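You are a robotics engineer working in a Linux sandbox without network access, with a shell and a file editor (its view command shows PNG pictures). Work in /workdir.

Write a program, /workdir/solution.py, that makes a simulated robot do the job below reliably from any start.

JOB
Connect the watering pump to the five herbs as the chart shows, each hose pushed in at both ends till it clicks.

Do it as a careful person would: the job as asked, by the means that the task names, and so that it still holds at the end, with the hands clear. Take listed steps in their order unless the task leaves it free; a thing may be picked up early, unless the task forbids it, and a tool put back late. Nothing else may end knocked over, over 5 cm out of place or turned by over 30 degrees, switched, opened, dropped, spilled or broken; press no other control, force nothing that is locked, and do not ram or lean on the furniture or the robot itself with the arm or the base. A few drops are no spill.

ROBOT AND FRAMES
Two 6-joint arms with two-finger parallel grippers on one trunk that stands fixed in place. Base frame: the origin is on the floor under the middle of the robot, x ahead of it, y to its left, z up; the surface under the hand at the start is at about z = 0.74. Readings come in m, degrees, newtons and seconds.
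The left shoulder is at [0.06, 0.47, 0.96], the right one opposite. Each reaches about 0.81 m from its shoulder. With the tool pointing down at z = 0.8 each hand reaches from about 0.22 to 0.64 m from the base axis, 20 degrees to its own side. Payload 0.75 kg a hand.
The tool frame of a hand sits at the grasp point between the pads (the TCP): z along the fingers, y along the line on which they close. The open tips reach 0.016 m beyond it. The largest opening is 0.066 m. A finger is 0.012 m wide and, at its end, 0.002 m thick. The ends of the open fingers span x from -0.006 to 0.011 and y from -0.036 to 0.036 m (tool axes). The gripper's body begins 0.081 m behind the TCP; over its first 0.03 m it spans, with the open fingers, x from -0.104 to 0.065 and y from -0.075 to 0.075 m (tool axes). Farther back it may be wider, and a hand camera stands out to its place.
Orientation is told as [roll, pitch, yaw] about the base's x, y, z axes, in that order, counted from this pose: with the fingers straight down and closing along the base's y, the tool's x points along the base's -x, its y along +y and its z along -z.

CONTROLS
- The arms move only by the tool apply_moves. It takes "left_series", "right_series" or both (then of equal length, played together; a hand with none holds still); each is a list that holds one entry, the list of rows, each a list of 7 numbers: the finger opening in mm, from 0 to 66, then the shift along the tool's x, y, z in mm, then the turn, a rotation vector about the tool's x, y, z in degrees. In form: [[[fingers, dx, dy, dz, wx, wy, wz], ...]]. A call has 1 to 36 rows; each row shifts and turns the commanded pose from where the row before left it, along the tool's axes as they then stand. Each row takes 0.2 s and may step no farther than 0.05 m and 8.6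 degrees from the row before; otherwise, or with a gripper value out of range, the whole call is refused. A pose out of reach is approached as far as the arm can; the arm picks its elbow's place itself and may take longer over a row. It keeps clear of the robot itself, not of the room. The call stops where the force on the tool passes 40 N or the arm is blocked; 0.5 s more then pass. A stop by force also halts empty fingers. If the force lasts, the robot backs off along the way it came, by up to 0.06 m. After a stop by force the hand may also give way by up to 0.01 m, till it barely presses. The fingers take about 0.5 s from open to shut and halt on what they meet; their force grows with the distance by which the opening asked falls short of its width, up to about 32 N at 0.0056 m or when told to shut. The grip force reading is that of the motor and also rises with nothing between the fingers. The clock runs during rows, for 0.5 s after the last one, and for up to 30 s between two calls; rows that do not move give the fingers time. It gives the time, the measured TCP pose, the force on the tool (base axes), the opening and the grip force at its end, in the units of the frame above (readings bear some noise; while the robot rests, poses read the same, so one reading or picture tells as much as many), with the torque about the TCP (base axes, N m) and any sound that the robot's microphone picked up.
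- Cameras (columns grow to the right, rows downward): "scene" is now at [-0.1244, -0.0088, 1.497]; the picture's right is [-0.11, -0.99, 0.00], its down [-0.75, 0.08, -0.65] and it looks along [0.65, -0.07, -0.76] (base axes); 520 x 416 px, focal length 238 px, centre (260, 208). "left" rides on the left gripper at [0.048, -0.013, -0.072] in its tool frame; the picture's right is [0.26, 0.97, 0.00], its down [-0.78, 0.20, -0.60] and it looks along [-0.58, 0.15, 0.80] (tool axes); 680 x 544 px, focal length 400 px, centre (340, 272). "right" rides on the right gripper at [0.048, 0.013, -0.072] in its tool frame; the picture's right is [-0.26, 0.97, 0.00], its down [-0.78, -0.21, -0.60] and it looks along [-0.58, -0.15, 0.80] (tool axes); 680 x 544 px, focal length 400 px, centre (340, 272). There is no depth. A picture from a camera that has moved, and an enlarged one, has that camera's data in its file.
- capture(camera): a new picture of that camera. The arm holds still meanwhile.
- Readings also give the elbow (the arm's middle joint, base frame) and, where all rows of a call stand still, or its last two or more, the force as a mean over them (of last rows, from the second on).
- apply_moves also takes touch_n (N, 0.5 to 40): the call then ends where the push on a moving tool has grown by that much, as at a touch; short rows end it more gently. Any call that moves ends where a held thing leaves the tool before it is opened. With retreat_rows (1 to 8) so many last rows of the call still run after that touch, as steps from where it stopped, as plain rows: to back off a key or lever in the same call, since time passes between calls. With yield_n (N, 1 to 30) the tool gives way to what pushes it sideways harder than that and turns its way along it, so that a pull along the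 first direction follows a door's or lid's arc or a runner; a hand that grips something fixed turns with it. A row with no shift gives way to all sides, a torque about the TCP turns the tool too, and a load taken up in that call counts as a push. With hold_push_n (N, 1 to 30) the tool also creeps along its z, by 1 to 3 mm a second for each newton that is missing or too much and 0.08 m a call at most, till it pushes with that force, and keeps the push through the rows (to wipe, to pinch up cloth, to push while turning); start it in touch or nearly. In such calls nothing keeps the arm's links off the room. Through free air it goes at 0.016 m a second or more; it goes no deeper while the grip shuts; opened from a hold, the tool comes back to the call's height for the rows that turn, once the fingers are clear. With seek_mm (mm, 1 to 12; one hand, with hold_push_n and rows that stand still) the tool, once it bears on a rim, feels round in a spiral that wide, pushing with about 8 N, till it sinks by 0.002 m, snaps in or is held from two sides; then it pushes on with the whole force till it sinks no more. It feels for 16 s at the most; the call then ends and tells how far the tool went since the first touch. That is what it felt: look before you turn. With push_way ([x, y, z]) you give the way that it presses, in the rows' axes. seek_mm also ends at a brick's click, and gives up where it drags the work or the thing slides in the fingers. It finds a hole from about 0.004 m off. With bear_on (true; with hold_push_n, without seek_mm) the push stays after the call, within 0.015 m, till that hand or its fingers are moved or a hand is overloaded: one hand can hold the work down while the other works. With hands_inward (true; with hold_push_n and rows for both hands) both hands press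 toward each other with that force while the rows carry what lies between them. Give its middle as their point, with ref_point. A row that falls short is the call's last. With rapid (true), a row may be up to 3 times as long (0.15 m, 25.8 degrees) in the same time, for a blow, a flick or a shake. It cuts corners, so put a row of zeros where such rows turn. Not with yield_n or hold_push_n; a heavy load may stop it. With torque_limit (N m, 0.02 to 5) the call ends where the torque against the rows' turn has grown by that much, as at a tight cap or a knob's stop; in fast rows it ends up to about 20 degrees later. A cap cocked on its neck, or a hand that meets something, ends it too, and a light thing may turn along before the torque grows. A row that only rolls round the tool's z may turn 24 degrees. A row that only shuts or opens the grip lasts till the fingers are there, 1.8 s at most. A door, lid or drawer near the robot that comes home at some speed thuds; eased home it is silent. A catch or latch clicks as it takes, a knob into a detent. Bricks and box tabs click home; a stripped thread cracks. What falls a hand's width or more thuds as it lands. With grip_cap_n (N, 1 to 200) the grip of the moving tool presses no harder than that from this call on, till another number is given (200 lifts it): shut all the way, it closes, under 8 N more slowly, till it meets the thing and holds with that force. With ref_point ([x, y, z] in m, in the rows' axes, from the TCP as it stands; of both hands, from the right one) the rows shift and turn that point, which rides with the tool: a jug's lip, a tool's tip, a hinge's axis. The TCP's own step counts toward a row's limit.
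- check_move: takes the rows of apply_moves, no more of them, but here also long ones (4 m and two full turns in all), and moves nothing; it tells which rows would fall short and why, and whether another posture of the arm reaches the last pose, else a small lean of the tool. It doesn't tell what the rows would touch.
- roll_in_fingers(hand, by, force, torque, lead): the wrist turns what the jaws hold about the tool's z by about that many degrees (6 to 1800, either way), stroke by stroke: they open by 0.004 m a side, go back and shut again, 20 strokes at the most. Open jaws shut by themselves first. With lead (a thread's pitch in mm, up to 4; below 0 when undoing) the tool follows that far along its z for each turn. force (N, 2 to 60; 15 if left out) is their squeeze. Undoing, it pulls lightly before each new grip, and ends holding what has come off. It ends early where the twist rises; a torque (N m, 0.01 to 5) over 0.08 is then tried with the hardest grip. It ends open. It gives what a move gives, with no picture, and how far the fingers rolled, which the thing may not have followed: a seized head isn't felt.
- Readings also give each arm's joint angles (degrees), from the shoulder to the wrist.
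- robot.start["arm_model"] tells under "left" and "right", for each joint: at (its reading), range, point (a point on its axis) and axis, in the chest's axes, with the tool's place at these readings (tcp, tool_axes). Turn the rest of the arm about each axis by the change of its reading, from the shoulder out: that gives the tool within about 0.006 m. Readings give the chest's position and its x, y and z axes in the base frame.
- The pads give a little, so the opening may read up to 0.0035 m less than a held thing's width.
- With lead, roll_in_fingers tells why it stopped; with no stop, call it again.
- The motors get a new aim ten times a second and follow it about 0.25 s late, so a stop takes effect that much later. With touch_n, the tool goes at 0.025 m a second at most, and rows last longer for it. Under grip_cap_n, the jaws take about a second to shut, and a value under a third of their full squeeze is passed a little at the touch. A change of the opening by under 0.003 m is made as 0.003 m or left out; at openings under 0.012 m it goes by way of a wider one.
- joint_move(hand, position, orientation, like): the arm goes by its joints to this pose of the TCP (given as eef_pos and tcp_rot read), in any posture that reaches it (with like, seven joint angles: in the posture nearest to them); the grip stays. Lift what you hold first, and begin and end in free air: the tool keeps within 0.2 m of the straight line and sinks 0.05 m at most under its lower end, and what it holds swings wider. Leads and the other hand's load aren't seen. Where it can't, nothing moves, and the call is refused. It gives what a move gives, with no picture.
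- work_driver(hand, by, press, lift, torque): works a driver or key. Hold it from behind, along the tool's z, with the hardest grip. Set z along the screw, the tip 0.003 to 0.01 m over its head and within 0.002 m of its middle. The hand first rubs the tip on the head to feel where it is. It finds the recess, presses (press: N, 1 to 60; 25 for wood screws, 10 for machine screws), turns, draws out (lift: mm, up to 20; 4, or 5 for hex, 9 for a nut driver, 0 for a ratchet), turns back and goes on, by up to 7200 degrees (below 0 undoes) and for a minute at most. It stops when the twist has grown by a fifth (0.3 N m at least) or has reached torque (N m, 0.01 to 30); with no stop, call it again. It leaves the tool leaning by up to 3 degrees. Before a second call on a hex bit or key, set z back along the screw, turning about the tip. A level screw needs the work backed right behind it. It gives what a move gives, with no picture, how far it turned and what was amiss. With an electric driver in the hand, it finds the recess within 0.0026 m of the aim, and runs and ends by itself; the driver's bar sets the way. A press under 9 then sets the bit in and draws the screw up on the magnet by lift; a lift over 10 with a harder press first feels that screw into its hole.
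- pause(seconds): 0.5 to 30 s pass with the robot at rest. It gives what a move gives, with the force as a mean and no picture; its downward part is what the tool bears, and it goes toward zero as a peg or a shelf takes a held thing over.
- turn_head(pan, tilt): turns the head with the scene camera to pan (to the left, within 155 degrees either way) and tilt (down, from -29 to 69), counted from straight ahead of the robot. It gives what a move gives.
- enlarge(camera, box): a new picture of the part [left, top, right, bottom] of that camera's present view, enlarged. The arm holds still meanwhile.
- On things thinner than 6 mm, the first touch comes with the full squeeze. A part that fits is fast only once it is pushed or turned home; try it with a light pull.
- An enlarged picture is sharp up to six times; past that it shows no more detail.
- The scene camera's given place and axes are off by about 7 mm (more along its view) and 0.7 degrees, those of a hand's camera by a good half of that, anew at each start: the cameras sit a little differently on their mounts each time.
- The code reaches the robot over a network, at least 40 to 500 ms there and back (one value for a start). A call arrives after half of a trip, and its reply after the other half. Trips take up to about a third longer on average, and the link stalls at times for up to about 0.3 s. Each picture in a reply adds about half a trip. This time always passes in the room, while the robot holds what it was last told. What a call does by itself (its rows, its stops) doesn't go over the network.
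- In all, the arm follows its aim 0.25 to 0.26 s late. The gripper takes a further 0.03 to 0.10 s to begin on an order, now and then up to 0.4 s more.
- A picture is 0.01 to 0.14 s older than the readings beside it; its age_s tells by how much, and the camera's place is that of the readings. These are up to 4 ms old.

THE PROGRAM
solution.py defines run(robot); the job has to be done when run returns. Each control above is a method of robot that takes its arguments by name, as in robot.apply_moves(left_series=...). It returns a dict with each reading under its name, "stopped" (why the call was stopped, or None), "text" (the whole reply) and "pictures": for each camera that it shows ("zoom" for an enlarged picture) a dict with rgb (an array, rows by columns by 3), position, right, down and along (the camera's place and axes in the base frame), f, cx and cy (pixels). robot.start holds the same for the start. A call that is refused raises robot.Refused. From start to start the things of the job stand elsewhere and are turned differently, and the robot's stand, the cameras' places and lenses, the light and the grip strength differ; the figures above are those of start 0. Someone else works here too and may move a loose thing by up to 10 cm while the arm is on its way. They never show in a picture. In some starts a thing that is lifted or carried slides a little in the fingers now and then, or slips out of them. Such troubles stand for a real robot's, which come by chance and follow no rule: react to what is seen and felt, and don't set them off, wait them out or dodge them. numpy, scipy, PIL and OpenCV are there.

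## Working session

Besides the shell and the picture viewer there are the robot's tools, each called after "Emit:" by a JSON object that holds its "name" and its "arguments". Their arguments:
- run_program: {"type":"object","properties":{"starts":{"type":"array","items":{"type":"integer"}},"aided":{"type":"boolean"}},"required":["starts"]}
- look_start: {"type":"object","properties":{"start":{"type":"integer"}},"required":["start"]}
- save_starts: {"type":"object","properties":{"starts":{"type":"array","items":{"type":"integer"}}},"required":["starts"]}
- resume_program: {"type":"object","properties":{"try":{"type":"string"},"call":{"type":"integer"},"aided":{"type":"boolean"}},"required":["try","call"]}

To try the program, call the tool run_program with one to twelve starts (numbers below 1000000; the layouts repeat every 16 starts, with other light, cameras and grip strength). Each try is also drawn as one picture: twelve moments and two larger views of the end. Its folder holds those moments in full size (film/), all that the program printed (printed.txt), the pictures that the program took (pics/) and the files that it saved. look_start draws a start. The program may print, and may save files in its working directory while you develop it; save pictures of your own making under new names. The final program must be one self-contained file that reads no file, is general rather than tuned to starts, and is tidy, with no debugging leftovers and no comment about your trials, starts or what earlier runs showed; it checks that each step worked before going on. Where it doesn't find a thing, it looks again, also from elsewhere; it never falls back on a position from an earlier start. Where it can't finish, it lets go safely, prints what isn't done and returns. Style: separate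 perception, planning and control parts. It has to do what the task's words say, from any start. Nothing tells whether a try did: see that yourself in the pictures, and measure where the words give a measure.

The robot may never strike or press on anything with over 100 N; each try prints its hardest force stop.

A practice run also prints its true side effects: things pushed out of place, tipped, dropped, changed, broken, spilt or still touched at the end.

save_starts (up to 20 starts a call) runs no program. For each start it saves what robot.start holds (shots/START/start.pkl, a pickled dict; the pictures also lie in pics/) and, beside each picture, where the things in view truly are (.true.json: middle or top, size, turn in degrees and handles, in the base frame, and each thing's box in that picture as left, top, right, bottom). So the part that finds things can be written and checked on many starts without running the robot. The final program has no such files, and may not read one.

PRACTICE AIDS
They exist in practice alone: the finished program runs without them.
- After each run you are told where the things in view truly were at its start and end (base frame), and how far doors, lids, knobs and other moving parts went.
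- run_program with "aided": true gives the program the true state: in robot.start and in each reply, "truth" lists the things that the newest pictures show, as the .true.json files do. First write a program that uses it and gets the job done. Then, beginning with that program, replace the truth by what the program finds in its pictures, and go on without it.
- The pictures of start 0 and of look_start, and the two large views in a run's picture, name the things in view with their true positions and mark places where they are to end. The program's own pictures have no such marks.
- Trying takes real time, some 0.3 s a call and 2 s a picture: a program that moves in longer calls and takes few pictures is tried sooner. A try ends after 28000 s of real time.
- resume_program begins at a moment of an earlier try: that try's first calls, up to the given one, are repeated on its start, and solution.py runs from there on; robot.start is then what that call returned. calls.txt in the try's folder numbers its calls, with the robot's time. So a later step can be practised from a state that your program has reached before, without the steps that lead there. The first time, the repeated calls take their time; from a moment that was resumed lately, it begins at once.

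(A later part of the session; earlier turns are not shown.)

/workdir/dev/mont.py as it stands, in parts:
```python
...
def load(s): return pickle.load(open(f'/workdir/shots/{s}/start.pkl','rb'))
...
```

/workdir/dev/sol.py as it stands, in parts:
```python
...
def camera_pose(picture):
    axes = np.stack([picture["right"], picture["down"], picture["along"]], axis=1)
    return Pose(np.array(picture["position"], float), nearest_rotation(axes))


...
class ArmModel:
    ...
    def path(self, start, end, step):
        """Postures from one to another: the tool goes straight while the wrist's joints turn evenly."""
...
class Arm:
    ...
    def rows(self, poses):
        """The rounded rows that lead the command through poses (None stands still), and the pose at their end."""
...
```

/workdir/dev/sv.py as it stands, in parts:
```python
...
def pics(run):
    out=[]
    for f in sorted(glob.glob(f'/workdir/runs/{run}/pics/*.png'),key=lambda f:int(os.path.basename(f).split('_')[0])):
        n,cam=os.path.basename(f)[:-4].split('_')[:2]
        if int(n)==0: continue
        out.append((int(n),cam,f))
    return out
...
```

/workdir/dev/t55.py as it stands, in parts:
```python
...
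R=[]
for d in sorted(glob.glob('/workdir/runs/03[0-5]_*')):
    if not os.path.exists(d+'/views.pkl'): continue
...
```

Emit:
{"name": "run_program", "arguments": {"starts": [48015,48012,48008,48001,48003,48005,48007,48011]}}

```text
start 48015: the program ran to its end; ended at 1103 s after 718 calls; force stops 0; side effects: none; picture: runs/046_start48015/film.png
truly, at the start (base frame, m): red hose middle [0.446, 0.029, 0.743]; red plug middle [0.455, 0.307, 0.748], turned 37.0 degrees; red plug middle [0.452, -0.249, 0.748], turned 58.0 degrees; blue hose middle [0.282, 0.055, 0.743]; blue plug middle [0.337, 0.328, 0.748], turned 2.0 degrees; blue plug middle [0.223, -0.217, 0.748], turned 169.0 degrees; yellow hose middle [0.373, -0.065, 0.743]; yellow plug middle [0.322, 0.205, 0.751], turned 169.0 degrees; yellow plug middle [0.436, -0.33, 0.748], turned 7.0 degrees; black hose middle [0.396, -0.098, 0.744]; black plug middle [0.417, 0.179, 0.748], turned 112.0 degrees; black plug middle [0.375, -0.375, 0.748], turned -2.0 degrees; green hose middle [0.222, -0.062, 0.743]; green plug middle [0.245, -0.339, 0.748], turned 22.0 degrees
truly, at the end (base frame, m): red hose middle [0.405, -0.118, 0.756]; red plug middle [0.468, 0.072, 0.78], turned -56.0 degrees; blue hose middle [0.334, 0.163, 0.757]; blue plug middle [0.468, 0.295, 0.78], turned 90.0 degrees; blue plug middle [0.468, 0.036, 0.78], turned -93.0 degrees; yellow hose middle [0.402, -0.183, 0.756]; yellow plug middle [0.468, 0.0, 0.78], turned 89.0 degrees; yellow plug middle [0.468, -0.395, 0.78], turned 91.0 degrees; black hose middle [0.383, 0.06, 0.759]; black plug middle [0.468, 0.195, 0.78], turned -91.0 degrees; black plug middle [0.468, -0.036, 0.78], turned -49.0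 degrees; green hose middle [0.33, -0.178, 0.76]; green plug middle [0.468, -0.072, 0.78], turned 94.0 degrees
Setback: the black plug does not lie where it lay.
All five hoses are connected.

start 48012: the program ran to its end; ended at 837 s after 581 calls; force stops 0; side effects: none; picture: runs/046_start48012/film.png
truly, at the start (base frame, m): red hose middle [0.452, -0.023, 0.743]; red plug middle [0.449, 0.256, 0.748], turned 18.0 degrees; red plug middle [0.453, -0.301, 0.748], turned 33.0 degrees; blue hose middle [0.245, -0.17, 0.743]; blue plug middle [0.237, 0.109, 0.748], turned 17.0 degrees; blue plug middle [0.254, -0.448, 0.748], turned 35.0 degrees; yellow hose middle [0.266, 0.052, 0.743]; yellow plug middle [0.217, 0.327, 0.748], turned 26.0 degrees; yellow plug middle [0.314, -0.222, 0.748], turned 33.0 degrees; black hose middle [0.364, 0.018, 0.744]; black plug middle [0.319, 0.293, 0.748], turned 22.0 degrees; black plug middle [0.416, -0.255, 0.748], turned -80.0 degrees; green hose middle [0.397, -0.151, 0.744]; green plug middle [0.427, 0.114, 0.748], turned -31.0 degrees; green plug middle [0.319, -0.414, 0.748], turned 19.0 degrees
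truly, at the end (base frame, m): red hose middle [0.344, -0.089, 0.755]; red plug middle [0.468, 0.072, 0.78], turned -42.0 degrees; red plug middle [0.468, -0.195, 0.78], turned -90.0 degrees; blue hose middle [0.333, 0.167, 0.757]; blue plug middle [0.467, 0.295, 0.78], turned -89.0 degrees; blue plug middle [0.468, 0.036, 0.78], turned 157.0 degrees; yellow hose middle [0.362, -0.196, 0.763]; yellow plug middle [0.468, 0.0, 0.78], turned -88.0 degrees; yellow plug middle [0.468, -0.395, 0.78], turned -90.0 degrees; black hose middle [0.339, 0.056, 0.755]; black plug middle [0.468, 0.195, 0.78], turned -75.0 degrees; black plug middle [0.468, -0.036, 0.78], turned 94.0 degrees; green hose middle [0.349, -0.148, 0.756]; green plug middle [0.468, -0.072, 0.78], turned 91.0 degrees; green plug middle [0.468, -0.295, 0.78], turned 87.0 degrees
All five hoses are connected.

start 48008: the program ran to its end; ended at 1140 s after 770 calls; force stops 1, the hardest at 40 N; side effects: none; picture: runs/046_start48008/film.png
truly, at the start (base frame, m): red hose middle [0.397, -0.017, 0.743]; red plug middle [0.435, 0.259, 0.748], turned 13.0 degrees; red plug middle [0.358, -0.292, 0.748], turned 19.0 degrees; blue hose middle [0.276, -0.127, 0.743]; blue plug middle [0.222, 0.146, 0.748], turned 31.0 degrees; blue plug middle [0.33, -0.4, 0.748], turned 49.0 degrees; yellow hose middle [0.378, 0.074, 0.743]; yellow plug middle [0.435, 0.346, 0.748], turned 4.0 degrees; yellow plug middle [0.32, -0.199, 0.748], turned 10.0 degrees; black hose middle [0.432, -0.123, 0.743]; black plug middle [0.465, 0.154, 0.748], turned 12.0 degrees; black plug middle [0.4, -0.4, 0.748], turned 10.0 degrees; green hose middle [0.323, 0.022, 0.744]; green plug middle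 [0.384, 0.294, 0.748], turned 5.0 degrees; green plug middle [0.262, -0.249, 0.748], turned -102.0 degrees
truly, at the end (base frame, m): red hose middle [0.423, -0.032, 0.76]; red plug middle [0.468, 0.122, 0.78], turned 90.0 degrees; blue hose middle [0.334, 0.217, 0.758]; blue plug middle [0.468, 0.345, 0.78], turned -92.0 degrees; blue plug middle [0.468, 0.086, 0.78], turned 21.0 degrees; yellow hose middle [0.389, -0.124, 0.756]; yellow plug middle [0.468, 0.05, 0.78], turned 92.0 degrees; yellow plug middle [0.468, -0.345, 0.78], turned -92.0 degrees; black hose middle [0.393, 0.074, 0.766]; black plug middle [0.468, 0.245, 0.78], turned 88.0 degrees; black plug middle [0.468, 0.014, 0.78], turned -93.0 degrees; green hose middle [0.413, -0.074, 0.763]; green plug middle [0.468, -0.022, 0.781], turned -90.0 degrees
Setback: the yellow plug has shifted in the fingers.
Setback: the left arm stopped: stopped in row 3 (left hand): the force on the tool passed its limit at 40 N (the readings are from after the stop); the commanded pose is now the measured one.
All five hoses are connected.

start 48001: the program ran to its end; ended at 1062 s after 691 calls; force stops 0; side effects: none; picture: runs/046_start48001/film.png
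truly, at the start (base frame, m): red hose middle [0.396, -0.034, 0.744]; red plug middle [0.394, 0.244, 0.748], turned -88.0 degrees; red plug middle [0.398, -0.313, 0.748], turned 37.0 degrees; blue hose middle [0.281, -0.124, 0.745]; blue plug middle [0.395, 0.116, 0.753], turned 72.0 degrees; yellow hose middle [0.385, 0.077, 0.743]; yellow plug middle [0.418, 0.353, 0.748], turned 18.0 degrees; yellow plug middle [0.352, -0.2, 0.748], turned 15.0 degrees; black hose middle [0.458, -0.017, 0.743]; black plug middle [0.454, 0.262, 0.748], turned 19.0 degrees; black plug middle [0.462, -0.295, 0.748], turned 17.0 degrees; green hose middle [0.285, 0.072, 0.743]; green plug middle [0.262, 0.349, 0.748], turned 47.0 degrees; green plug middle [0.307, -0.206, 0.748], turned 38.0 degrees
truly, at the end (base frame, m): red hose middle [0.431, -0.061, 0.755]; red plug middle [0.517, 0.122, 0.78], turned 90.0 degrees; blue hose middle [0.458, 0.196, 0.767]; blue plug middle [0.518, 0.345, 0.78], turned -99.0 degrees; blue plug middle [0.518, 0.086, 0.78], turned -89.0 degrees; yellow hose middle [0.434, -0.127, 0.753]; yellow plug middle [0.518, 0.05, 0.78], turned -80.0 degrees; yellow plug middle [0.518, -0.345, 0.78], turned 89.0 degrees; black hose middle [0.43, 0.064, 0.761]; black plug middle [0.518, 0.245, 0.78], turned -89.0 degrees; black plug middle [0.518, 0.014, 0.78], turned -92.0 degrees; green hose middle [0.411, -0.078, 0.759]; green plug middle [0.518, -0.022, 0.78], turned -92.0 degrees
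All five hoses are connected.

start 48003: the program ran to its end; ended at 873 s after 627 calls; force stops 0; side effects: none; picture: runs/046_start48003/film.png
truly, at the start (base frame, m): red hose middle [0.345, -0.092, 0.743]; red plug middle [0.342, 0.187, 0.748], turned 29.0 degrees; red plug middle [0.347, -0.37, 0.748], turned 32.0 degrees; blue hose middle [0.215, -0.076, 0.743]; blue plug middle [0.22, -0.355, 0.748], turned 35.0 degrees; yellow hose middle [0.273, 0.039, 0.743]; yellow plug middle [0.231, 0.314, 0.748], turned 23.0 degrees; yellow plug middle [0.308, -0.237, 0.748], turned 18.0 degrees; black hose middle [0.44, -0.02, 0.743]; black plug middle [0.451, 0.258, 0.748], turned 16.0 degrees; black plug middle [0.428, -0.299, 0.748], turned 14.0 degrees; green hose middle [0.314, 0.046, 0.746]; green plug middle [0.288, 0.317, 0.748], turned 16.0 degrees; green plug middle [0.25, -0.219, 0.748], turned 158.0 degrees
truly, at the end (base frame, m): red hose middle [0.336, -0.068, 0.756]; red plug middle [0.468, 0.072, 0.78], turned -49.0 degrees; blue hose middle [0.334, 0.162, 0.759]; blue plug middle [0.469, 0.295, 0.78], turned 91.0 degrees; blue plug middle [0.468, 0.036, 0.78], turned -91.0 degrees; yellow hose middle [0.363, -0.199, 0.763]; yellow plug middle [0.468, 0.0, 0.78], turned -88.0 degrees; yellow plug middle [0.467, -0.395, 0.78], turned 91.0 degrees; black hose middle [0.333, 0.067, 0.755]; black plug middle [0.468, 0.195, 0.78], turned 35.0 degrees; black plug middle [0.468, -0.036, 0.78], turned 92.0 degrees; green hose middle [0.33, -0.188, 0.758]; green plug middle [0.468, -0.072, 0.78], turned -89.0 degrees
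All five hoses are connected.

start 48005: the program ran to its end; ended at 868 s after 564 calls; force stops 0; side effects: none; picture: runs/046_start48005/film.png
truly, at the start (base frame, m): red hose middle [0.388, -0.085, 0.743]; red plug middle [0.413, 0.192, 0.748], turned 15.0 degrees; red plug middle [0.362, -0.363, 0.748], turned 24.0 degrees; blue hose middle [0.276, -0.038, 0.743]; blue plug middle [0.285, -0.317, 0.748], turned 37.0 degrees; yellow hose middle [0.319, 0.075, 0.744]; yellow plug middle [0.368, -0.19, 0.748], turned -10.0 degrees; black hose middle [0.44, -0.003, 0.743]; black plug middle [0.495, 0.27, 0.748], turned 7.0 degrees; black plug middle [0.385, -0.276, 0.748], turned 5.0 degrees; green hose middle [0.326, 0.079, 0.743]; green plug middle [0.332, 0.357, 0.748], turned 15.0 degrees; green plug middle [0.32, -0.199, 0.748], turned 19.0 degrees
truly, at the end (base frame, m): red hose middle [0.391, -0.027, 0.753]; red plug middle [0.518, 0.122, 0.78], turned -98.0 degrees; red plug middle [0.518, -0.145, 0.78], turned -135.0 degrees; blue hose middle [0.383, 0.21, 0.761]; blue plug middle [0.518, 0.086, 0.78], turned -90.0 degrees; yellow hose middle [0.423, -0.15, 0.764]; yellow plug middle [0.518, 0.049, 0.78], turned -80.0 degrees; yellow plug middle [0.518, -0.345, 0.78], turned 90.0 degrees; black hose middle [0.381, 0.124, 0.755]; black plug middle [0.518, 0.245, 0.78], turned 89.0 degrees; black plug middle [0.517, 0.014, 0.78], turned 92.0 degrees; green hose middle [0.38, -0.127, 0.758]; green plug middle [0.518, -0.022, 0.78], turned -92.0 degrees
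All five hoses are connected.

start 48007: the program ran to its end; ended at 948 s after 673 calls; force stops 1, the hardest at 40 N; side effects: none; picture: runs/046_start48007/film.png
truly, at the start (base frame, m): red hose middle [0.34, -0.061, 0.743]; red plug middle [0.289, 0.213, 0.748], turned 31.0 degrees; red plug middle [0.385, -0.336, 0.748], turned -80.0 degrees; yellow hose middle [0.27, -0.121, 0.743]; yellow plug middle [0.234, 0.154, 0.748], turned 29.0 degrees; black hose middle [0.39, -0.148, 0.743]; black plug middle [0.428, 0.128, 0.748], turned 17.0 degrees; green hose middle [0.295, -0.1, 0.746]; green plug middle [0.353, 0.172, 0.748], turned -6.0 degrees
truly, at the end (base frame, m): red hose middle [0.375, -0.184, 0.765]; red plug middle [0.468, -0.028, 0.78], turned -88.0 degrees; blue hose middle [0.334, 0.062, 0.758]; blue plug middle [0.468, 0.195, 0.78], turned -99.0 degrees; blue plug middle [0.468, -0.064, 0.78], turned -87.0 degrees; yellow hose middle [0.363, -0.294, 0.769]; yellow plug middle [0.468, -0.1, 0.78], turned -92.0 degrees; yellow plug middle [0.468, -0.495, 0.78], turned -90.0 degrees; black hose middle [0.348, -0.061, 0.76]; black plug middle [0.468, 0.095, 0.78], turned -90.0 degrees; green hose middle [0.33, -0.278, 0.76]; green plug middle [0.467, -0.395, 0.78], turned -90.0 degrees
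Setback: the right arm stopped: stopped in row 3 (right hand): the force on the tool passed its limit at 40 N (the readings are from after the stop); the commanded pose is now the measured one.
All five hoses are connected.

start 48011: the program ran to its end; ended at 774 s after 534 calls; force stops 0; side effects: none; picture: runs/046_start48011/film.png
truly, at the start (base frame, m): red hose middle [0.384, -0.062, 0.743]; red plug middle [0.432, 0.212, 0.748], turned 13.0 degrees; red plug middle [0.345, -0.337, 0.748], turned 26.0 degrees; blue hose middle [0.33, 0.1, 0.743]; blue plug middle [0.322, 0.379, 0.748], turned 15.0 degrees; blue plug middle [0.332, -0.178, 0.748], turned 43.0 degrees; yellow hose middle [0.312, -0.071, 0.744]; yellow plug middle [0.358, 0.202, 0.748], turned -109.0 degrees; yellow plug middle [0.291, -0.349, 0.748], turned 32.0 degrees; black hose middle [0.37, 0.098, 0.744]; black plug middle [0.369, 0.376, 0.748], turned 33.0 degrees; black plug middle [0.386, -0.179, 0.748], turned -79.0 degrees; green hose middle [0.269, 0.037, 0.743]; green plug middle [0.256, 0.315, 0.748], turned 21.0 degrees; green plug middle [0.282, -0.241, 0.748], turned 19.0 degrees; watering chart middle [0.791, 0.072, 0.873], turned -85.0 degrees
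truly, at the end (base frame, m): red hose middle [0.336, -0.011, 0.756]; red plug middle [0.468, 0.122, 0.78], turned -83.0 degrees; red plug middle [0.468, -0.145, 0.78], turned 154.0 degrees; blue hose middle [0.341, 0.187, 0.766]; blue plug middle [0.468, 0.345, 0.78], turned -90.0 degrees; blue plug middle [0.467, 0.085, 0.781], turned -83.0 degrees; yellow hose middle [0.422, -0.106, 0.781]; yellow plug middle [0.468, 0.05, 0.78], turned -66.0 degrees; yellow plug middle [0.467, -0.345, 0.78], turned 89.0 degrees; black hose middle [0.373, 0.127, 0.772]; black plug middle [0.468, 0.245, 0.78], turned 87.0 degrees; black plug middle [0.468, 0.014, 0.78], turned -91.0 degrees; green hose middle [0.33, -0.13, 0.758]; green plug middle [0.468, -0.022, 0.78], turned -89.0 degrees; green plug middle [0.468, -0.245, 0.78], turned 92.0 degrees
All five hoses are connected.
```

```bash
cd /workdir/dev; cat > ver.py <<'E'
# ver.py RUNPREFIX : for each try a strip with the ten sockets, from the last pictures that show them
import sys,glob,json,os,cv2,numpy as np
X={1:0.53,5:0.53,14:0.53}; Y=dict(zip(range(16),(0,.05,.05,0,.1,.05,.1,-.1,.05,0,0,.05,0,-.1,.05,0)))
OFF=(.295,.195,.072,.036,0,-.036,-.072,-.195,-.295,-.395); rows=[]
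for d in [d for p in sys.argv[1:] for d in sorted(glob.glob('/workdir/runs/'+p+'*'))]:
    s=int(d.split('start')[1]); l=s%16
    F=sorted((f for f in glob.glob(d+'/pics/*.png') if 'scene' not in f),key=lambda f:int(os.path.basename(f).split('_')[0]))
    calls=[x.split() for x in open(d+'/calls.txt')]
    F=F[-14:]; C=[json.load(open(f[:-4]+'.json')) for f in F]
    far=[c['position'][2]>0.9 and c['position'][0]<X.get(l,0.48)-0.1 for c in C]
    first=len(F)-far[::-1].index(False) if False in far else 0
    row=[]
    for o in OFF:
        p=np.array([X.get(l,0.48)-0.012,Y[l]+o,0.785]); best=None
        for f,c in list(zip(F,C))[first:]:
            v=p-c['position']; z=v@c['along']; u=np.array([c['cx']+c['f']*(v@c['right'])/z,c['cy']+c['f']*(v@c['down'])/z])
            k=np.linalg.norm((u-[340,172])*[1,0.5])
            if best is None or k<best[0]: best=(k,f,u)
        im=cv2.getRectSubPix(cv2.imread(best[1]),(150,150),tuple(map(float,best[2])))[::-1,::-1]
        row.append(cv2.resize(im,(128,128),interpolation=cv2.INTER_AREA))
    row=np.hstack(row); cv2.putText(row,str(s),(2,122),0,0.5,(255,255,255),2); rows.append(row)
cv2.imwrite('m.png',np.vstack(rows))
E
python ver.py 046
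```

```text
(no output)
```

View /workdir/dev/m.png

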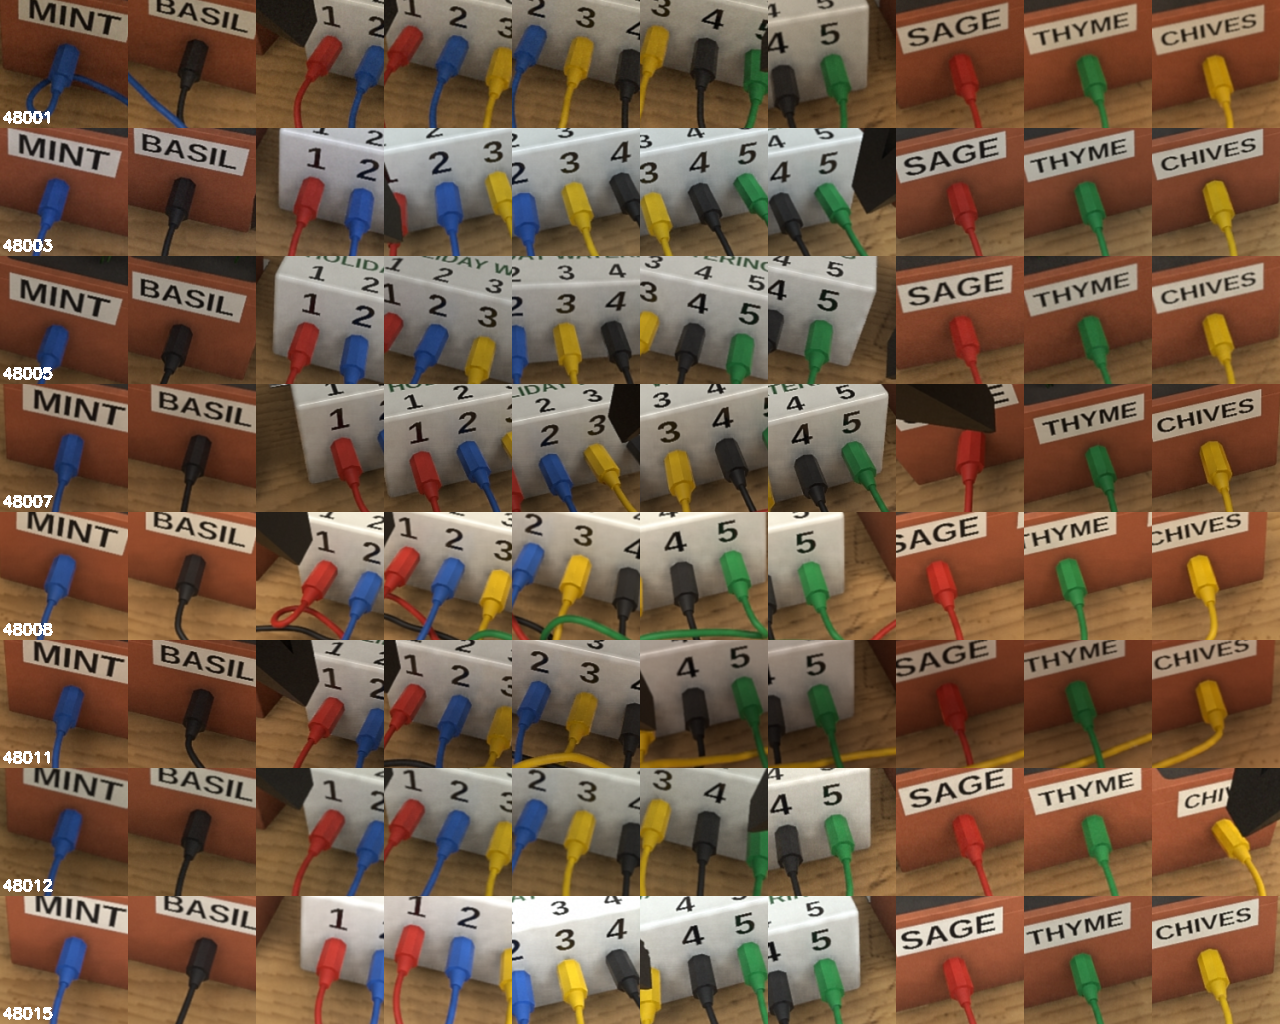

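Emit:
{"name": "run_program", "arguments": {"starts": [731200,731202,731204,731206,731209,731210,731213,731214]}}

```text
start 731200: the program ran to its end; ended at 727 s after 552 calls; force stops 0; side effects: none; picture: runs/047_start731200/film.png
truly, at the start (base frame, m): red hose middle [0.392, 0.048, 0.744]; red plug middle [0.351, 0.32, 0.748], turned 5.0 degrees; red plug middle [0.438, -0.221, 0.748], turned 19.0 degrees; blue hose middle [0.219, 0.039, 0.743]; blue plug middle [0.215, 0.318, 0.748], turned 16.0 degrees; blue plug middle [0.223, -0.239, 0.748], turned 34.0 degrees; yellow hose middle [0.319, -0.089, 0.743]; yellow plug middle [0.305, 0.189, 0.748], turned 18.0 degrees; yellow plug middle [0.332, -0.368, 0.748], turned 26.0 degrees; black hose middle [0.38, -0.028, 0.743]; black plug middle [0.392, 0.248, 0.748], turned 27.0 degrees; black plug middle [0.391, -0.304, 0.748], turned 19.0 degrees; green hose middle [0.252, -0.039, 0.743]; green plug middle [0.259, 0.24, 0.748], turned 17.0 degrees; green plug middle [0.245, -0.317, 0.748], turned 15.0 degrees
truly, at the end (base frame, m): red hose middle [0.336, -0.058, 0.755]; red plug middle [0.468, 0.072, 0.78], turned -31.0 degrees; red plug middle [0.468, -0.195, 0.78], turned 152.0 degrees; blue hose middle [0.333, 0.161, 0.76]; blue plug middle [0.469, 0.295, 0.78], turned -90.0 degrees; blue plug middle [0.468, 0.036, 0.78], turned -88.0 degrees; yellow hose middle [0.364, -0.197, 0.76]; yellow plug middle [0.468, 0.0, 0.78], turned -91.0 degrees; yellow plug middle [0.468, -0.395, 0.78], turned 90.0 degrees; black hose middle [0.332, 0.07, 0.756]; black plug middle [0.468, 0.195, 0.78], turned 15.0 degrees; black plug middle [0.468, -0.036, 0.78], turned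 -137.0 degrees; green hose middle [0.329, -0.178, 0.76]; green plug middle [0.467, -0.072, 0.78], turned -90.0 degrees
All five hoses are connected.

start 731202: the program ran to its end; ended at 786 s after 553 calls; force stops 0; side effects: none; picture: runs/047_start731202/film.png
truly, at the start (base frame, m): red hose middle [0.382, 0.092, 0.744]; red plug middle [0.337, 0.359, 0.748], turned 6.0 degrees; red plug middle [0.427, -0.17, 0.748], turned -3.0 degrees; blue hose middle [0.215, 0.046, 0.743]; yellow hose middle [0.307, -0.085, 0.743]; yellow plug middle [0.318, 0.193, 0.748], turned 7.0 degrees; yellow plug middle [0.296, -0.363, 0.748], turned 17.0 degrees; black hose middle [0.363, 0.015, 0.743]; black plug middle [0.393, 0.291, 0.748], turned 4.0 degrees; black plug middle [0.333, -0.262, 0.748], turned 7.0 degrees; green hose middle [0.238, -0.042, 0.743]; green plug middle [0.247, 0.236, 0.748], turned 22.0 degrees; green plug middle [0.23, -0.321, 0.748], turned 22.0 degrees
truly, at the end (base frame, m): red hose middle [0.391, -0.03, 0.768]; red plug middle [0.468, 0.122, 0.78], turned -49.0 degrees; red plug middle [0.468, -0.145, 0.78], turned 94.0 degrees; blue hose middle [0.334, 0.211, 0.759]; blue plug middle [0.468, 0.345, 0.78], turned -90.0 degrees; blue plug middle [0.468, 0.086, 0.78], turned -90.0 degrees; yellow hose middle [0.365, -0.141, 0.759]; yellow plug middle [0.467, 0.05, 0.78], turned 51.0 degrees; yellow plug middle [0.468, -0.345, 0.78], turned 89.0 degrees; black hose middle [0.352, 0.09, 0.755]; black plug middle [0.468, 0.245, 0.78], turned 90.0 degrees; black plug middle [0.468, 0.014, 0.78], turned -92.0 degrees; green hose middle [0.33, -0.132, 0.76]; green plug middle [0.468, -0.022, 0.78], turned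 -90.0 degrees; green plug middle [0.468, -0.245, 0.78], turned -88.0 degrees
All five hoses are connected.

start 731204: the program ran to its end; ended at 1076 s after 664 calls; force stops 0; side effects: none; picture: runs/047_start731204/film.png
truly, at the start (base frame, m): red hose middle [0.446, -0.052, 0.743]; red plug middle [0.438, 0.227, 0.748], turned 22.0 degrees; red plug middle [0.453, -0.33, 0.748], turned 31.0 degrees; blue hose middle [0.231, -0.071, 0.743]; blue plug middle [0.224, 0.208, 0.748], turned 22.0 degrees; blue plug middle [0.239, -0.349, 0.748], turned 42.0 degrees; yellow hose middle [0.373, 0.178, 0.745]; yellow plug middle [0.437, 0.449, 0.748], turned -22.0 degrees; yellow plug middle [0.316, -0.094, 0.748], turned 166.0 degrees; black hose middle [0.387, 0.131, 0.746]; black plug middle [0.36, 0.407, 0.748], turned -2.0 degrees; black plug middle [0.422, -0.145, 0.748], turned -175.0 degrees; green hose middle [0.238, 0.097, 0.743]; green plug middle [0.221, 0.375, 0.748], turned 21.0 degrees
truly, at the end (base frame, m): red hose middle [0.357, 0.028, 0.758]; red plug middle [0.468, 0.172, 0.78], turned -89.0 degrees; red plug middle [0.468, -0.095, 0.78], turned 178.0 degrees; blue hose middle [0.335, 0.262, 0.757]; blue plug middle [0.468, 0.395, 0.78], turned 89.0 degrees; blue plug middle [0.468, 0.136, 0.78], turned 97.0 degrees; yellow hose middle [0.383, -0.073, 0.761]; yellow plug middle [0.468, 0.1, 0.78], turned -89.0 degrees; yellow plug middle [0.468, -0.294, 0.78], turned -92.0 degrees; black hose middle [0.369, 0.124, 0.757]; black plug middle [0.468, 0.295, 0.78], turned 89.0 degrees; black plug middle [0.468, 0.064, 0.78], turned -89.0 degrees; green hose middle [0.33, -0.079, 0.758]; green plug middle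 [0.468, 0.028, 0.78], turned -89.0 degrees
Setback: the red plug cannot be reached.
All five hoses are connected.

start 731206: the program ran to its end; ended at 862 s after 536 calls; force stops 1, the hardest at 50 N; side effects: none; picture: runs/047_start731206/film.png
truly, at the start (base frame, m): red hose middle [0.411, 0.095, 0.744]; red plug middle [0.436, 0.371, 0.748], turned 11.0 degrees; red plug middle [0.344, -0.173, 0.748], turned 180.0 degrees; blue hose middle [0.288, -0.042, 0.743]; blue plug middle [0.267, 0.235, 0.748], turned 40.0 degrees; blue plug middle [0.291, -0.32, 0.748], turned 35.0 degrees; yellow hose middle [0.316, 0.187, 0.744]; yellow plug middle [0.274, 0.462, 0.748], turned 16.0 degrees; yellow plug middle [0.352, -0.088, 0.748], turned 16.0 degrees; black hose middle [0.393, 0.025, 0.743]; black plug middle [0.4, 0.301, 0.748], turned 11.0 degrees; black plug middle [0.402, -0.25, 0.748], turned 10.0 degrees; green hose middle [0.326, 0.148, 0.744]; green plug middle [0.379, 0.421, 0.748], turned 4.0 degrees; green plug middle [0.265, -0.123, 0.748], turned -60.0 degrees
truly, at the end (base frame, m): red hose middle [0.36, 0.068, 0.756]; red plug middle [0.468, 0.172, 0.78], turned 82.0 degrees; red plug middle [0.468, -0.095, 0.78], turned -90.0 degrees; blue hose middle [0.335, 0.266, 0.758]; blue plug middle [0.469, 0.395, 0.78], turned 90.0 degrees; blue plug middle [0.468, 0.135, 0.78], turned 88.0 degrees; yellow hose middle [0.366, -0.089, 0.759]; yellow plug middle [0.468, 0.1, 0.78], turned 69.0 degrees; black hose middle [0.343, 0.15, 0.755]; black plug middle [0.468, 0.295, 0.78], turned 87.0 degrees; black plug middle [0.468, 0.064, 0.78], turned -93.0 degrees; green hose middle [0.389, -0.154, 0.764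]; green plug middle [0.468, 0.028, 0.78], turned -110.0 degrees; green plug middle [0.468, -0.196, 0.78], turned 90.0 degrees
Setback: the right arm stopped: stopped in row 3 (right hand): the force on the tool passed its limit at 50 N (the readings are from after the stop); the commanded pose is now the measured one.
All five hoses are connected.

start 731209: the program ran to its end; ended at 981 s after 717 calls; force stops 1, the hardest at 45 N; side effects: none; picture: runs/047_start731209/film.png
truly, at the start (base frame, m): red hose middle [0.363, 0.055, 0.743]; red plug middle [0.383, 0.327, 0.748], turned 56.0 degrees; red plug middle [0.341, -0.22, 0.748], turned 28.0 degrees; blue hose middle [0.246, -0.125, 0.743]; blue plug middle [0.223, 0.153, 0.748], turned 20.0 degrees; blue plug middle [0.269, -0.402, 0.748], turned 38.0 degrees; yellow hose middle [0.401, -0.154, 0.743]; yellow plug middle [0.446, 0.116, 0.748], turned 42.0 degrees; yellow plug middle [0.363, -0.426, 0.748], turned 0.0 degrees; black hose middle [0.388, 0.054, 0.745]; black plug middle [0.323, 0.324, 0.748], turned 150.0 degrees; black plug middle [0.445, -0.218, 0.748], turned -8.0 degrees; green hose middle [0.319, -0.016, 0.743]; green plug middle [0.364, 0.259, 0.748], turned -100.0 degrees; green plug middle [0.274, -0.291, 0.748], turned 12.0 degrees
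truly, at the end (base frame, m): red hose middle [0.373, -0.013, 0.755]; red plug middle [0.468, 0.072, 0.78], turned 117.0 degrees; red plug middle [0.468, -0.195, 0.78], turned 90.0 degrees; blue hose middle [0.334, 0.168, 0.756]; blue plug middle [0.468, 0.295, 0.78], turned 87.0 degrees; blue plug middle [0.468, 0.036, 0.78], turned 119.0 degrees; yellow hose middle [0.368, -0.201, 0.754]; yellow plug middle [0.468, 0.0, 0.78], turned 85.0 degrees; yellow plug middle [0.468, -0.395, 0.78], turned 90.0 degrees; black hose middle [0.356, 0.028, 0.755]; black plug middle [0.468, 0.195, 0.78], turned -60.0 degrees; black plug middle [0.468, -0.036, 0.78], turned -142.0 degrees; green hose middle [0.362, -0.115, 0.76]; green plug middle [0.468, -0.072, 0.78], turned -91.0 degrees; green plug middle [0.467, -0.294, 0.78], turned 89.0 degrees
Setback: the left arm stopped: stopped in row 7 (left hand): the force on the tool passed its limit at 45 N (the readings are from after the stop); the commanded pose is now the measured one.
All five hoses are connected.

start 731210: the program ran to its end; ended at 1068 s after 598 calls; force stops 0; side effects: none; picture: runs/047_start731210/film.png
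truly, at the start (base frame, m): red hose middle [0.396, 0.092, 0.743]; red plug middle [0.342, 0.363, 0.748], turned 28.0 degrees; red plug middle [0.456, -0.175, 0.748], turned 13.0 degrees; blue hose middle [0.313, -0.111, 0.743]; blue plug middle [0.277, 0.162, 0.748], turned 46.0 degrees; blue plug middle [0.31, -0.389, 0.748], turned 36.0 degrees; yellow hose middle [0.406, -0.154, 0.744]; yellow plug middle [0.461, 0.117, 0.748], turned -12.0 degrees; yellow plug middle [0.36, -0.427, 0.748], turned 50.0 degrees; black hose middle [0.35, 0.017, 0.743]; black plug middle [0.311, 0.293, 0.748], turned 42.0 degrees; black plug middle [0.397, -0.257, 0.748], turned -75.0 degrees; green hose middle [0.256, -0.047, 0.743]; green plug middle [0.253, 0.231, 0.748], turned 19.0 degrees; green plug middle [0.259, -0.326, 0.748], turned 17.0 degrees
truly, at the end (base frame, m): red hose middle [0.367, -0.048, 0.77]; red plug middle [0.467, 0.071, 0.78], turned 39.0 degrees; red plug middle [0.468, -0.195, 0.78], turned -107.0 degrees; blue hose middle [0.334, 0.159, 0.758]; blue plug middle [0.468, 0.295, 0.78], turned -91.0 degrees; blue plug middle [0.468, 0.036, 0.78], turned -91.0 degrees; yellow hose middle [0.375, -0.189, 0.757]; yellow plug middle [0.468, 0.0, 0.78], turned -93.0 degrees; yellow plug middle [0.468, -0.395, 0.78], turned -89.0 degrees; black hose middle [0.4, 0.044, 0.758]; black plug middle [0.468, 0.195, 0.78], turned -90.0 degrees; black plug middle [0.468, -0.036, 0.78], turned -117.0 degrees; green hose middle [0.329, -0.179, 0.758]; green plug middle [0.468, -0.072, 0.78], turned -91.0 degrees; green plug middle [0.468, -0.295, 0.779], turned -92.0 degrees
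All five hoses are connected.

start 731213: the program ran to its end; ended at 1174 s after 750 calls; force stops 0; side effects: none; picture: runs/047_start731213/film.png
truly, at the start (base frame, m): red hose middle [0.327, -0.022, 0.743]; red plug middle [0.281, 0.252, 0.748], turned 38.0 degrees; yellow hose middle [0.292, -0.219, 0.744]; yellow plug middle [0.223, 0.039, 0.748], turned -48.0 degrees; black hose middle [0.404, -0.161, 0.743]; black plug middle [0.428, 0.116, 0.748], turned 14.0 degrees; black plug middle [0.379, -0.439, 0.748], turned 11.0 degrees; green hose middle [0.301, -0.064, 0.744]; green plug middle [0.391, 0.196, 0.748], turned 140.0 degrees; green plug middle [0.269, -0.331, 0.748], turned 34.0 degrees
truly, at the end (base frame, m): red hose middle [0.343, -0.172, 0.758]; red plug middle [0.468, -0.028, 0.78], turned -88.0 degrees; blue hose middle [0.333, 0.062, 0.761]; blue plug middle [0.468, 0.195, 0.78], turned -90.0 degrees; blue plug middle [0.468, -0.064, 0.78], turned -89.0 degrees; yellow hose middle [0.363, -0.297, 0.763]; yellow plug middle [0.468, -0.1, 0.78], turned -90.0 degrees; yellow plug middle [0.468, -0.495, 0.78], turned -91.0 degrees; black hose middle [0.331, -0.027, 0.756]; black plug middle [0.468, 0.095, 0.78], turned -89.0 degrees; green hose middle [0.35, -0.247, 0.761]; green plug middle [0.468, -0.172, 0.78], turned 91.0 degrees; green plug middle [0.467, -0.395, 0.78], turned 89.0 degrees
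Setback: the black plug cannot be reached.
Setback: the black plug cannot be reached.
Setback: the green plug has shifted in the fingers.
Setback: the green plug has shifted in the fingers.
All five hoses are connected.

start 731214: the program ran to its end; ended at 828 s after 594 calls; force stops 1, the hardest at 40 N; side effects: none; picture: runs/047_start731214/film.png
truly, at the start (base frame, m): red hose middle [0.428, 0.075, 0.747]; red plug middle [0.387, -0.2, 0.748], turned -8.0 degrees; blue hose middle [0.306, -0.096, 0.743]; blue plug middle [0.338, 0.181, 0.748], turned 8.0 degrees; blue plug middle [0.274, -0.373, 0.748], turned 26.0 degrees; yellow hose middle [0.441, 0.078, 0.744]; yellow plug middle [0.432, 0.352, 0.748], turned 171.0 degrees; yellow plug middle [0.483, -0.196, 0.748], turned 1.0 degrees; black hose middle [0.406, 0.007, 0.743]; black plug middle [0.376, 0.282, 0.748], turned 28.0 degrees; black plug middle [0.448, -0.266, 0.748], turned 18.0 degrees; green hose middle [0.448, -0.008, 0.744]; green plug middle [0.496, 0.262, 0.748], turned 21.0 degrees; green plug middle [0.397, -0.28, 0.748], turned 152.0 degrees
truly, at the end (base frame, m): red hose middle [0.395, 0.02, 0.755]; red plug middle [0.518, 0.122, 0.78], turned 86.0 degrees; red plug middle [0.518, -0.145, 0.78], turned 114.0 degrees; blue hose middle [0.383, 0.211, 0.759]; blue plug middle [0.517, 0.086, 0.78], turned -90.0 degrees; yellow hose middle [0.436, -0.13, 0.765]; yellow plug middle [0.518, 0.05, 0.78], turned 89.0 degrees; yellow plug middle [0.517, -0.345, 0.78], turned -91.0 degrees; black hose middle [0.448, 0.053, 0.76]; black plug middle [0.518, 0.245, 0.78], turned 88.0 degrees; black plug middle [0.517, 0.014, 0.78], turned -81.0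 degrees; green hose middle [0.464, -0.091, 0.763]; green plug middle [0.517, -0.022, 0.779], turned 87.0 degrees
Setback: the right arm stopped: stopped in row 3 (right hand): the force on the tool passed its limit at 40 N (the readings are from after the stop); the commanded pose is now the measured one.
Setback: the yellow plug cannot be reached.
All five hoses are connected.
```

```bash
cd /workdir; cmp solution.py dev/final_v1.py && echo same; cd dev; cat ver.py; python ver.py 047; ls -la m.png
```

```text
same
# ver.py RUNPREFIX : for each try a strip with the ten sockets, from the last pictures that show them
import sys,glob,json,os,cv2,numpy as np
X={1:0.53,5:0.53,14:0.53}; Y=dict(zip(range(16),(0,.05,.05,0,.1,.05,.1,-.1,.05,0,0,.05,0,-.1,.05,0)))
OFF=(.295,.195,.072,.036,0,-.036,-.072,-.195,-.295,-.395); rows=[]
for d in [d for p in sys.argv[1:] for d in sorted(glob.glob('/workdir/runs/'+p+'*'))]:
    s=int(d.split('start')[1]); l=s%16
    F=sorted((f for f in glob.glob(d+'/pics/*.png') if 'scene' not in f),key=lambda f:int(os.path.basename(f).split('_')[0]))
    calls=[x.split() for x in open(d+'/calls.txt')]
    F=F[-14:]; C=[json.load(open(f[:-4]+'.json')) for f in F]
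    far=[c['position'][2]>0.9 and c['position'][0]<X.get(l,0.48)-0.1 for c in C]
    first=len(F)-far[::-1].index(False) if False in far else 0
    row=[]
    for o in OFF:
        p=np.array([X.get(l,0.48)-0.012,Y[l]+o,0.785]); best=None
        for f,c in list(zip(F,C))[first:]:
            v=p-c['position']; z=v@c['along']; u=np.array([c['cx']+c['f']*(v@c['right'])/z,c['cy']+c['f']*(v@c['down'])/z])
            k=np.linalg.norm((u-[340,172])*[1,0.5])
            if best is None or k<best[0]: best=(k,f,u)
        im=cv2.getRectSubPix(cv2.imread(best[1]),(150,150),tuple(map(float,best[2])))[::-1,::-1]
        row.append(cv2.resize(im,(128,128),interpolation=cv2.INTER_AREA))
    row=np.hstack(row); cv2.putText(row,str(s),(2,122),0,0.5,(255,255,255),2); rows.append(row)
cv2.imwrite('m.png',np.vstack(rows))
-rw-r--r-- 1 agent agent 1928248 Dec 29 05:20 m.png
```

View /workdir/dev/m.png

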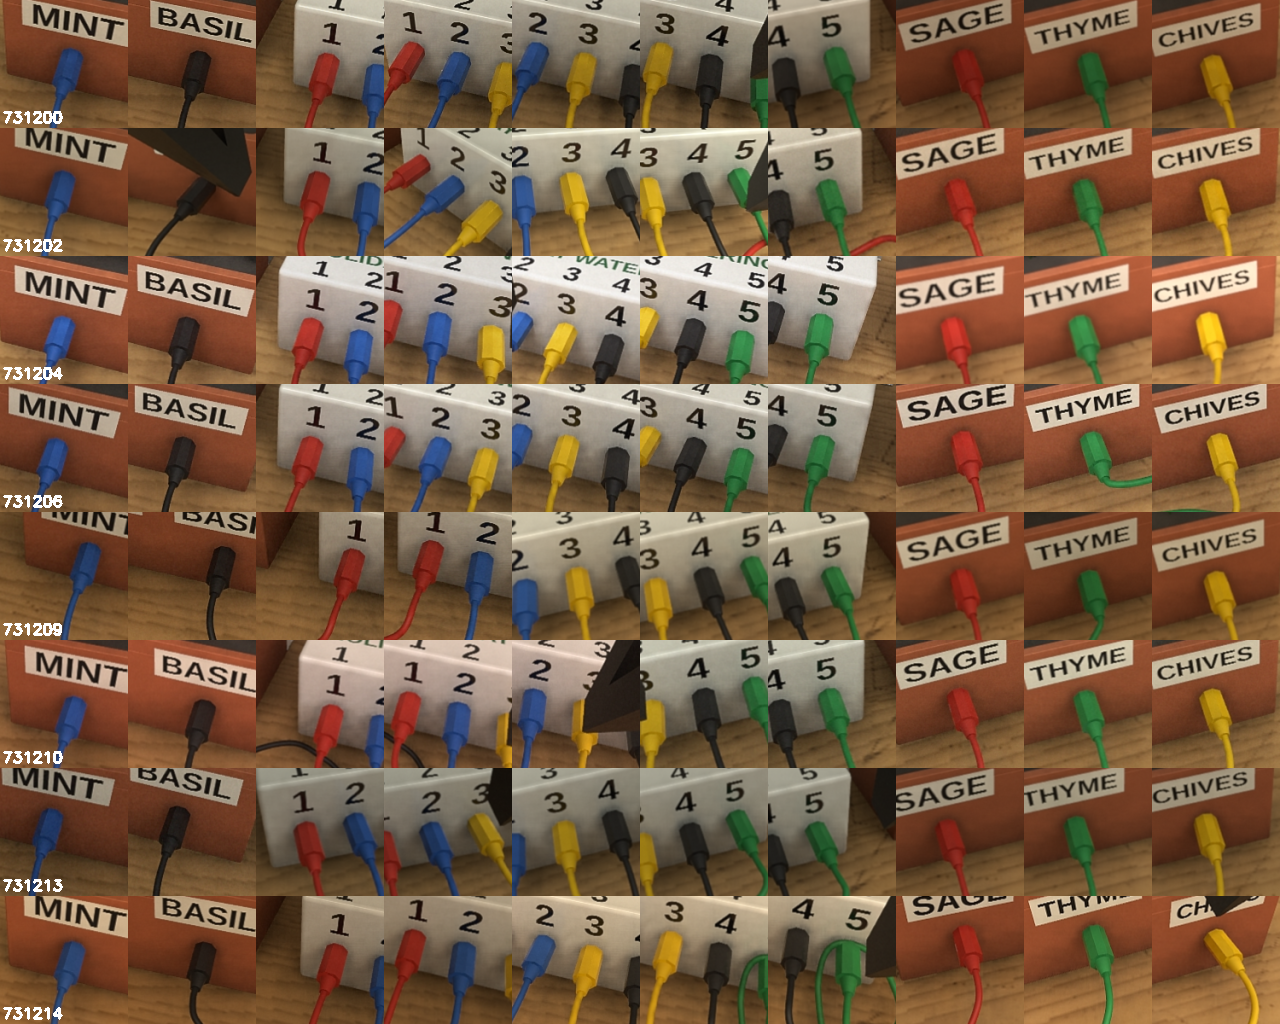

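```bash
cd /workdir; ls runs | tail -20; ls runs/047*731213*; for d in runs/047*; do echo == $d; cat $d/printed.txt | tail -30; done
```

```text
042_start3214
043_start3201
044_start3214
045_start3214
046_start48001
046_start48003
046_start48005
046_start48007
046_start48008
046_start48011
046_start48012
046_start48015
047_start731200
047_start731202
047_start731204
047_start731206
047_start731209
047_start731210
047_start731213
047_start731214
calls.txt
film
film.png
pics
printed.txt
solution.py
== runs/047_start731200
All five hoses are connected.
== runs/047_start731202
All five hoses are connected.
== runs/047_start731204
Setback: the red plug cannot be reached.
All five hoses are connected.
== runs/047_start731206
Setback: the right arm stopped: stopped in row 3 (right hand): the force on the tool passed its limit at 50 N (the readings are from after the stop); the commanded pose is now the measured one.
All five hoses are connected.
== runs/047_start731209
Setback: the left arm stopped: stopped in row 7 (left hand): the force on the tool passed its limit at 45 N (the readings are from after the stop); the commanded pose is now the measured one.
All five hoses are connected.
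== runs/047_start731210
All five hoses are connected.
== runs/047_start731213
Setback: the black plug cannot be reached.
Setback: the black plug cannot be reached.
Setback: the green plug has shifted in the fingers.
Setback: the green plug has shifted in the fingers.
All five hoses are connected.
== runs/047_start731214
Setback: the right arm stopped: stopped in row 3 (right hand): the force on the tool passed its limit at 40 N (the readings are from after the stop); the commanded pose is now the measured one.
Setback: the yellow plug cannot be reached.
All five hoses are connected.
```

```bash
cd /workdir; ls runs/047_start731213/pics | head -20; ls runs/047_start731213/film; grep -n -i "chart" solution.py | head -40; wc -l solution.py
```

```text
000_left.json
000_left.png
000_right.json
000_right.png
000_scene.json
000_scene.png
003_left.json
003_left.png
006_left.json
006_left.png
008_left.json
008_left.png
010_left.json
010_left.png
013_left.json
013_left.png
015_left.json
015_left.png
018_left.json
018_left.png
00_0s.png
01_37s.png
02_82s.png
03_153s.png
04_219s.png
05_307s.png
06_382s.png
07_529s.png
08_726s.png
09_895s.png
10_1046s.png
11_1174s.png
1:"""Connect the watering pump to the five herbs as the chart shows.
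4:find the sockets and read the chart.  Each plug is picked up, measured between
960:# ==================================================== perception: the chart
1019:def chart_bars(view):
1020:    """The colours of the chart's bars from the top down, and the mapping from the chart to the picture; or None.
1022:    On the chart each bar runs from 0 to 1, and the rows are 1 apart.
1029:        if mapping is not None and np.abs(on_chart(mapping, corners) - ends).max() < 0.04 * length:
1034:def on_chart(mapping, points):
1038:def chart_cell(view, mapping, row, span):
1039:    """The writing in a row of the chart between two places along it; None if there is none in sight."""
1041:    return lettering(read(view.rgb, on_chart(mapping, points)))
1044:def chart_column(views, span):
1045:    """For each hose colour, the writing in its row of the chart as each view gives it that shows it."""
1048:        colours, mapping = chart_bars(view) or ((), None)
1050:            writing = chart_cell(view, mapping, row, span)
1064:def read_chart(views, numbers, labels):
1066:    outlets = match_signs(chart_column(views, (-0.36, -0.06)), numbers)
1067:    herbs = match_signs(chart_column(views, (1.03, 1.8)), labels)
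1132:    chart: dict = field(default_factory=dict)
1177:        return next(end for end in self.chart[colour] if end is not socket)
1180:        """The colours and sockets that the chart asks for and that are not joined yet."""
1181:        return [(colour, socket) for colour, ends in self.chart.items() for socket in ends if socket not in self.seated]
1642:AT_CHART = ((0.58, (0.15, -0.33), grid([0], (-45, -38, -52), (0, 15, -15))),
1644:# Where to look for the chart behind the pump: so far to the left of its middle outlet.
1645:CHART_SIDES = (0.0, -0.08, 0.08, -0.18, 0.18, 0.0)
1742:    def study_chart(self, views):
1743:        """Read the chart, and the signs over the sockets that it refers to."""
1744:        bench, charts = self.bench, []
1745:        for count, side in enumerate(CHART_SIDES):
1751:            for way in AT_CHART:
1752:                charts += self.views_of(bench.outlets[2].pose.to_world([0.3, side, 0.09]), way)
1753:                bench.chart = read_chart(charts, numbers, labels)
1754:                if bench.chart:
1756:        raise Setback("the chart cannot be read")
2110:        self.study_chart(self.survey())
2127:            print("All five hoses are connected." if bench.chart else "Not done: no hose is connected.")
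2139 solution.py
```

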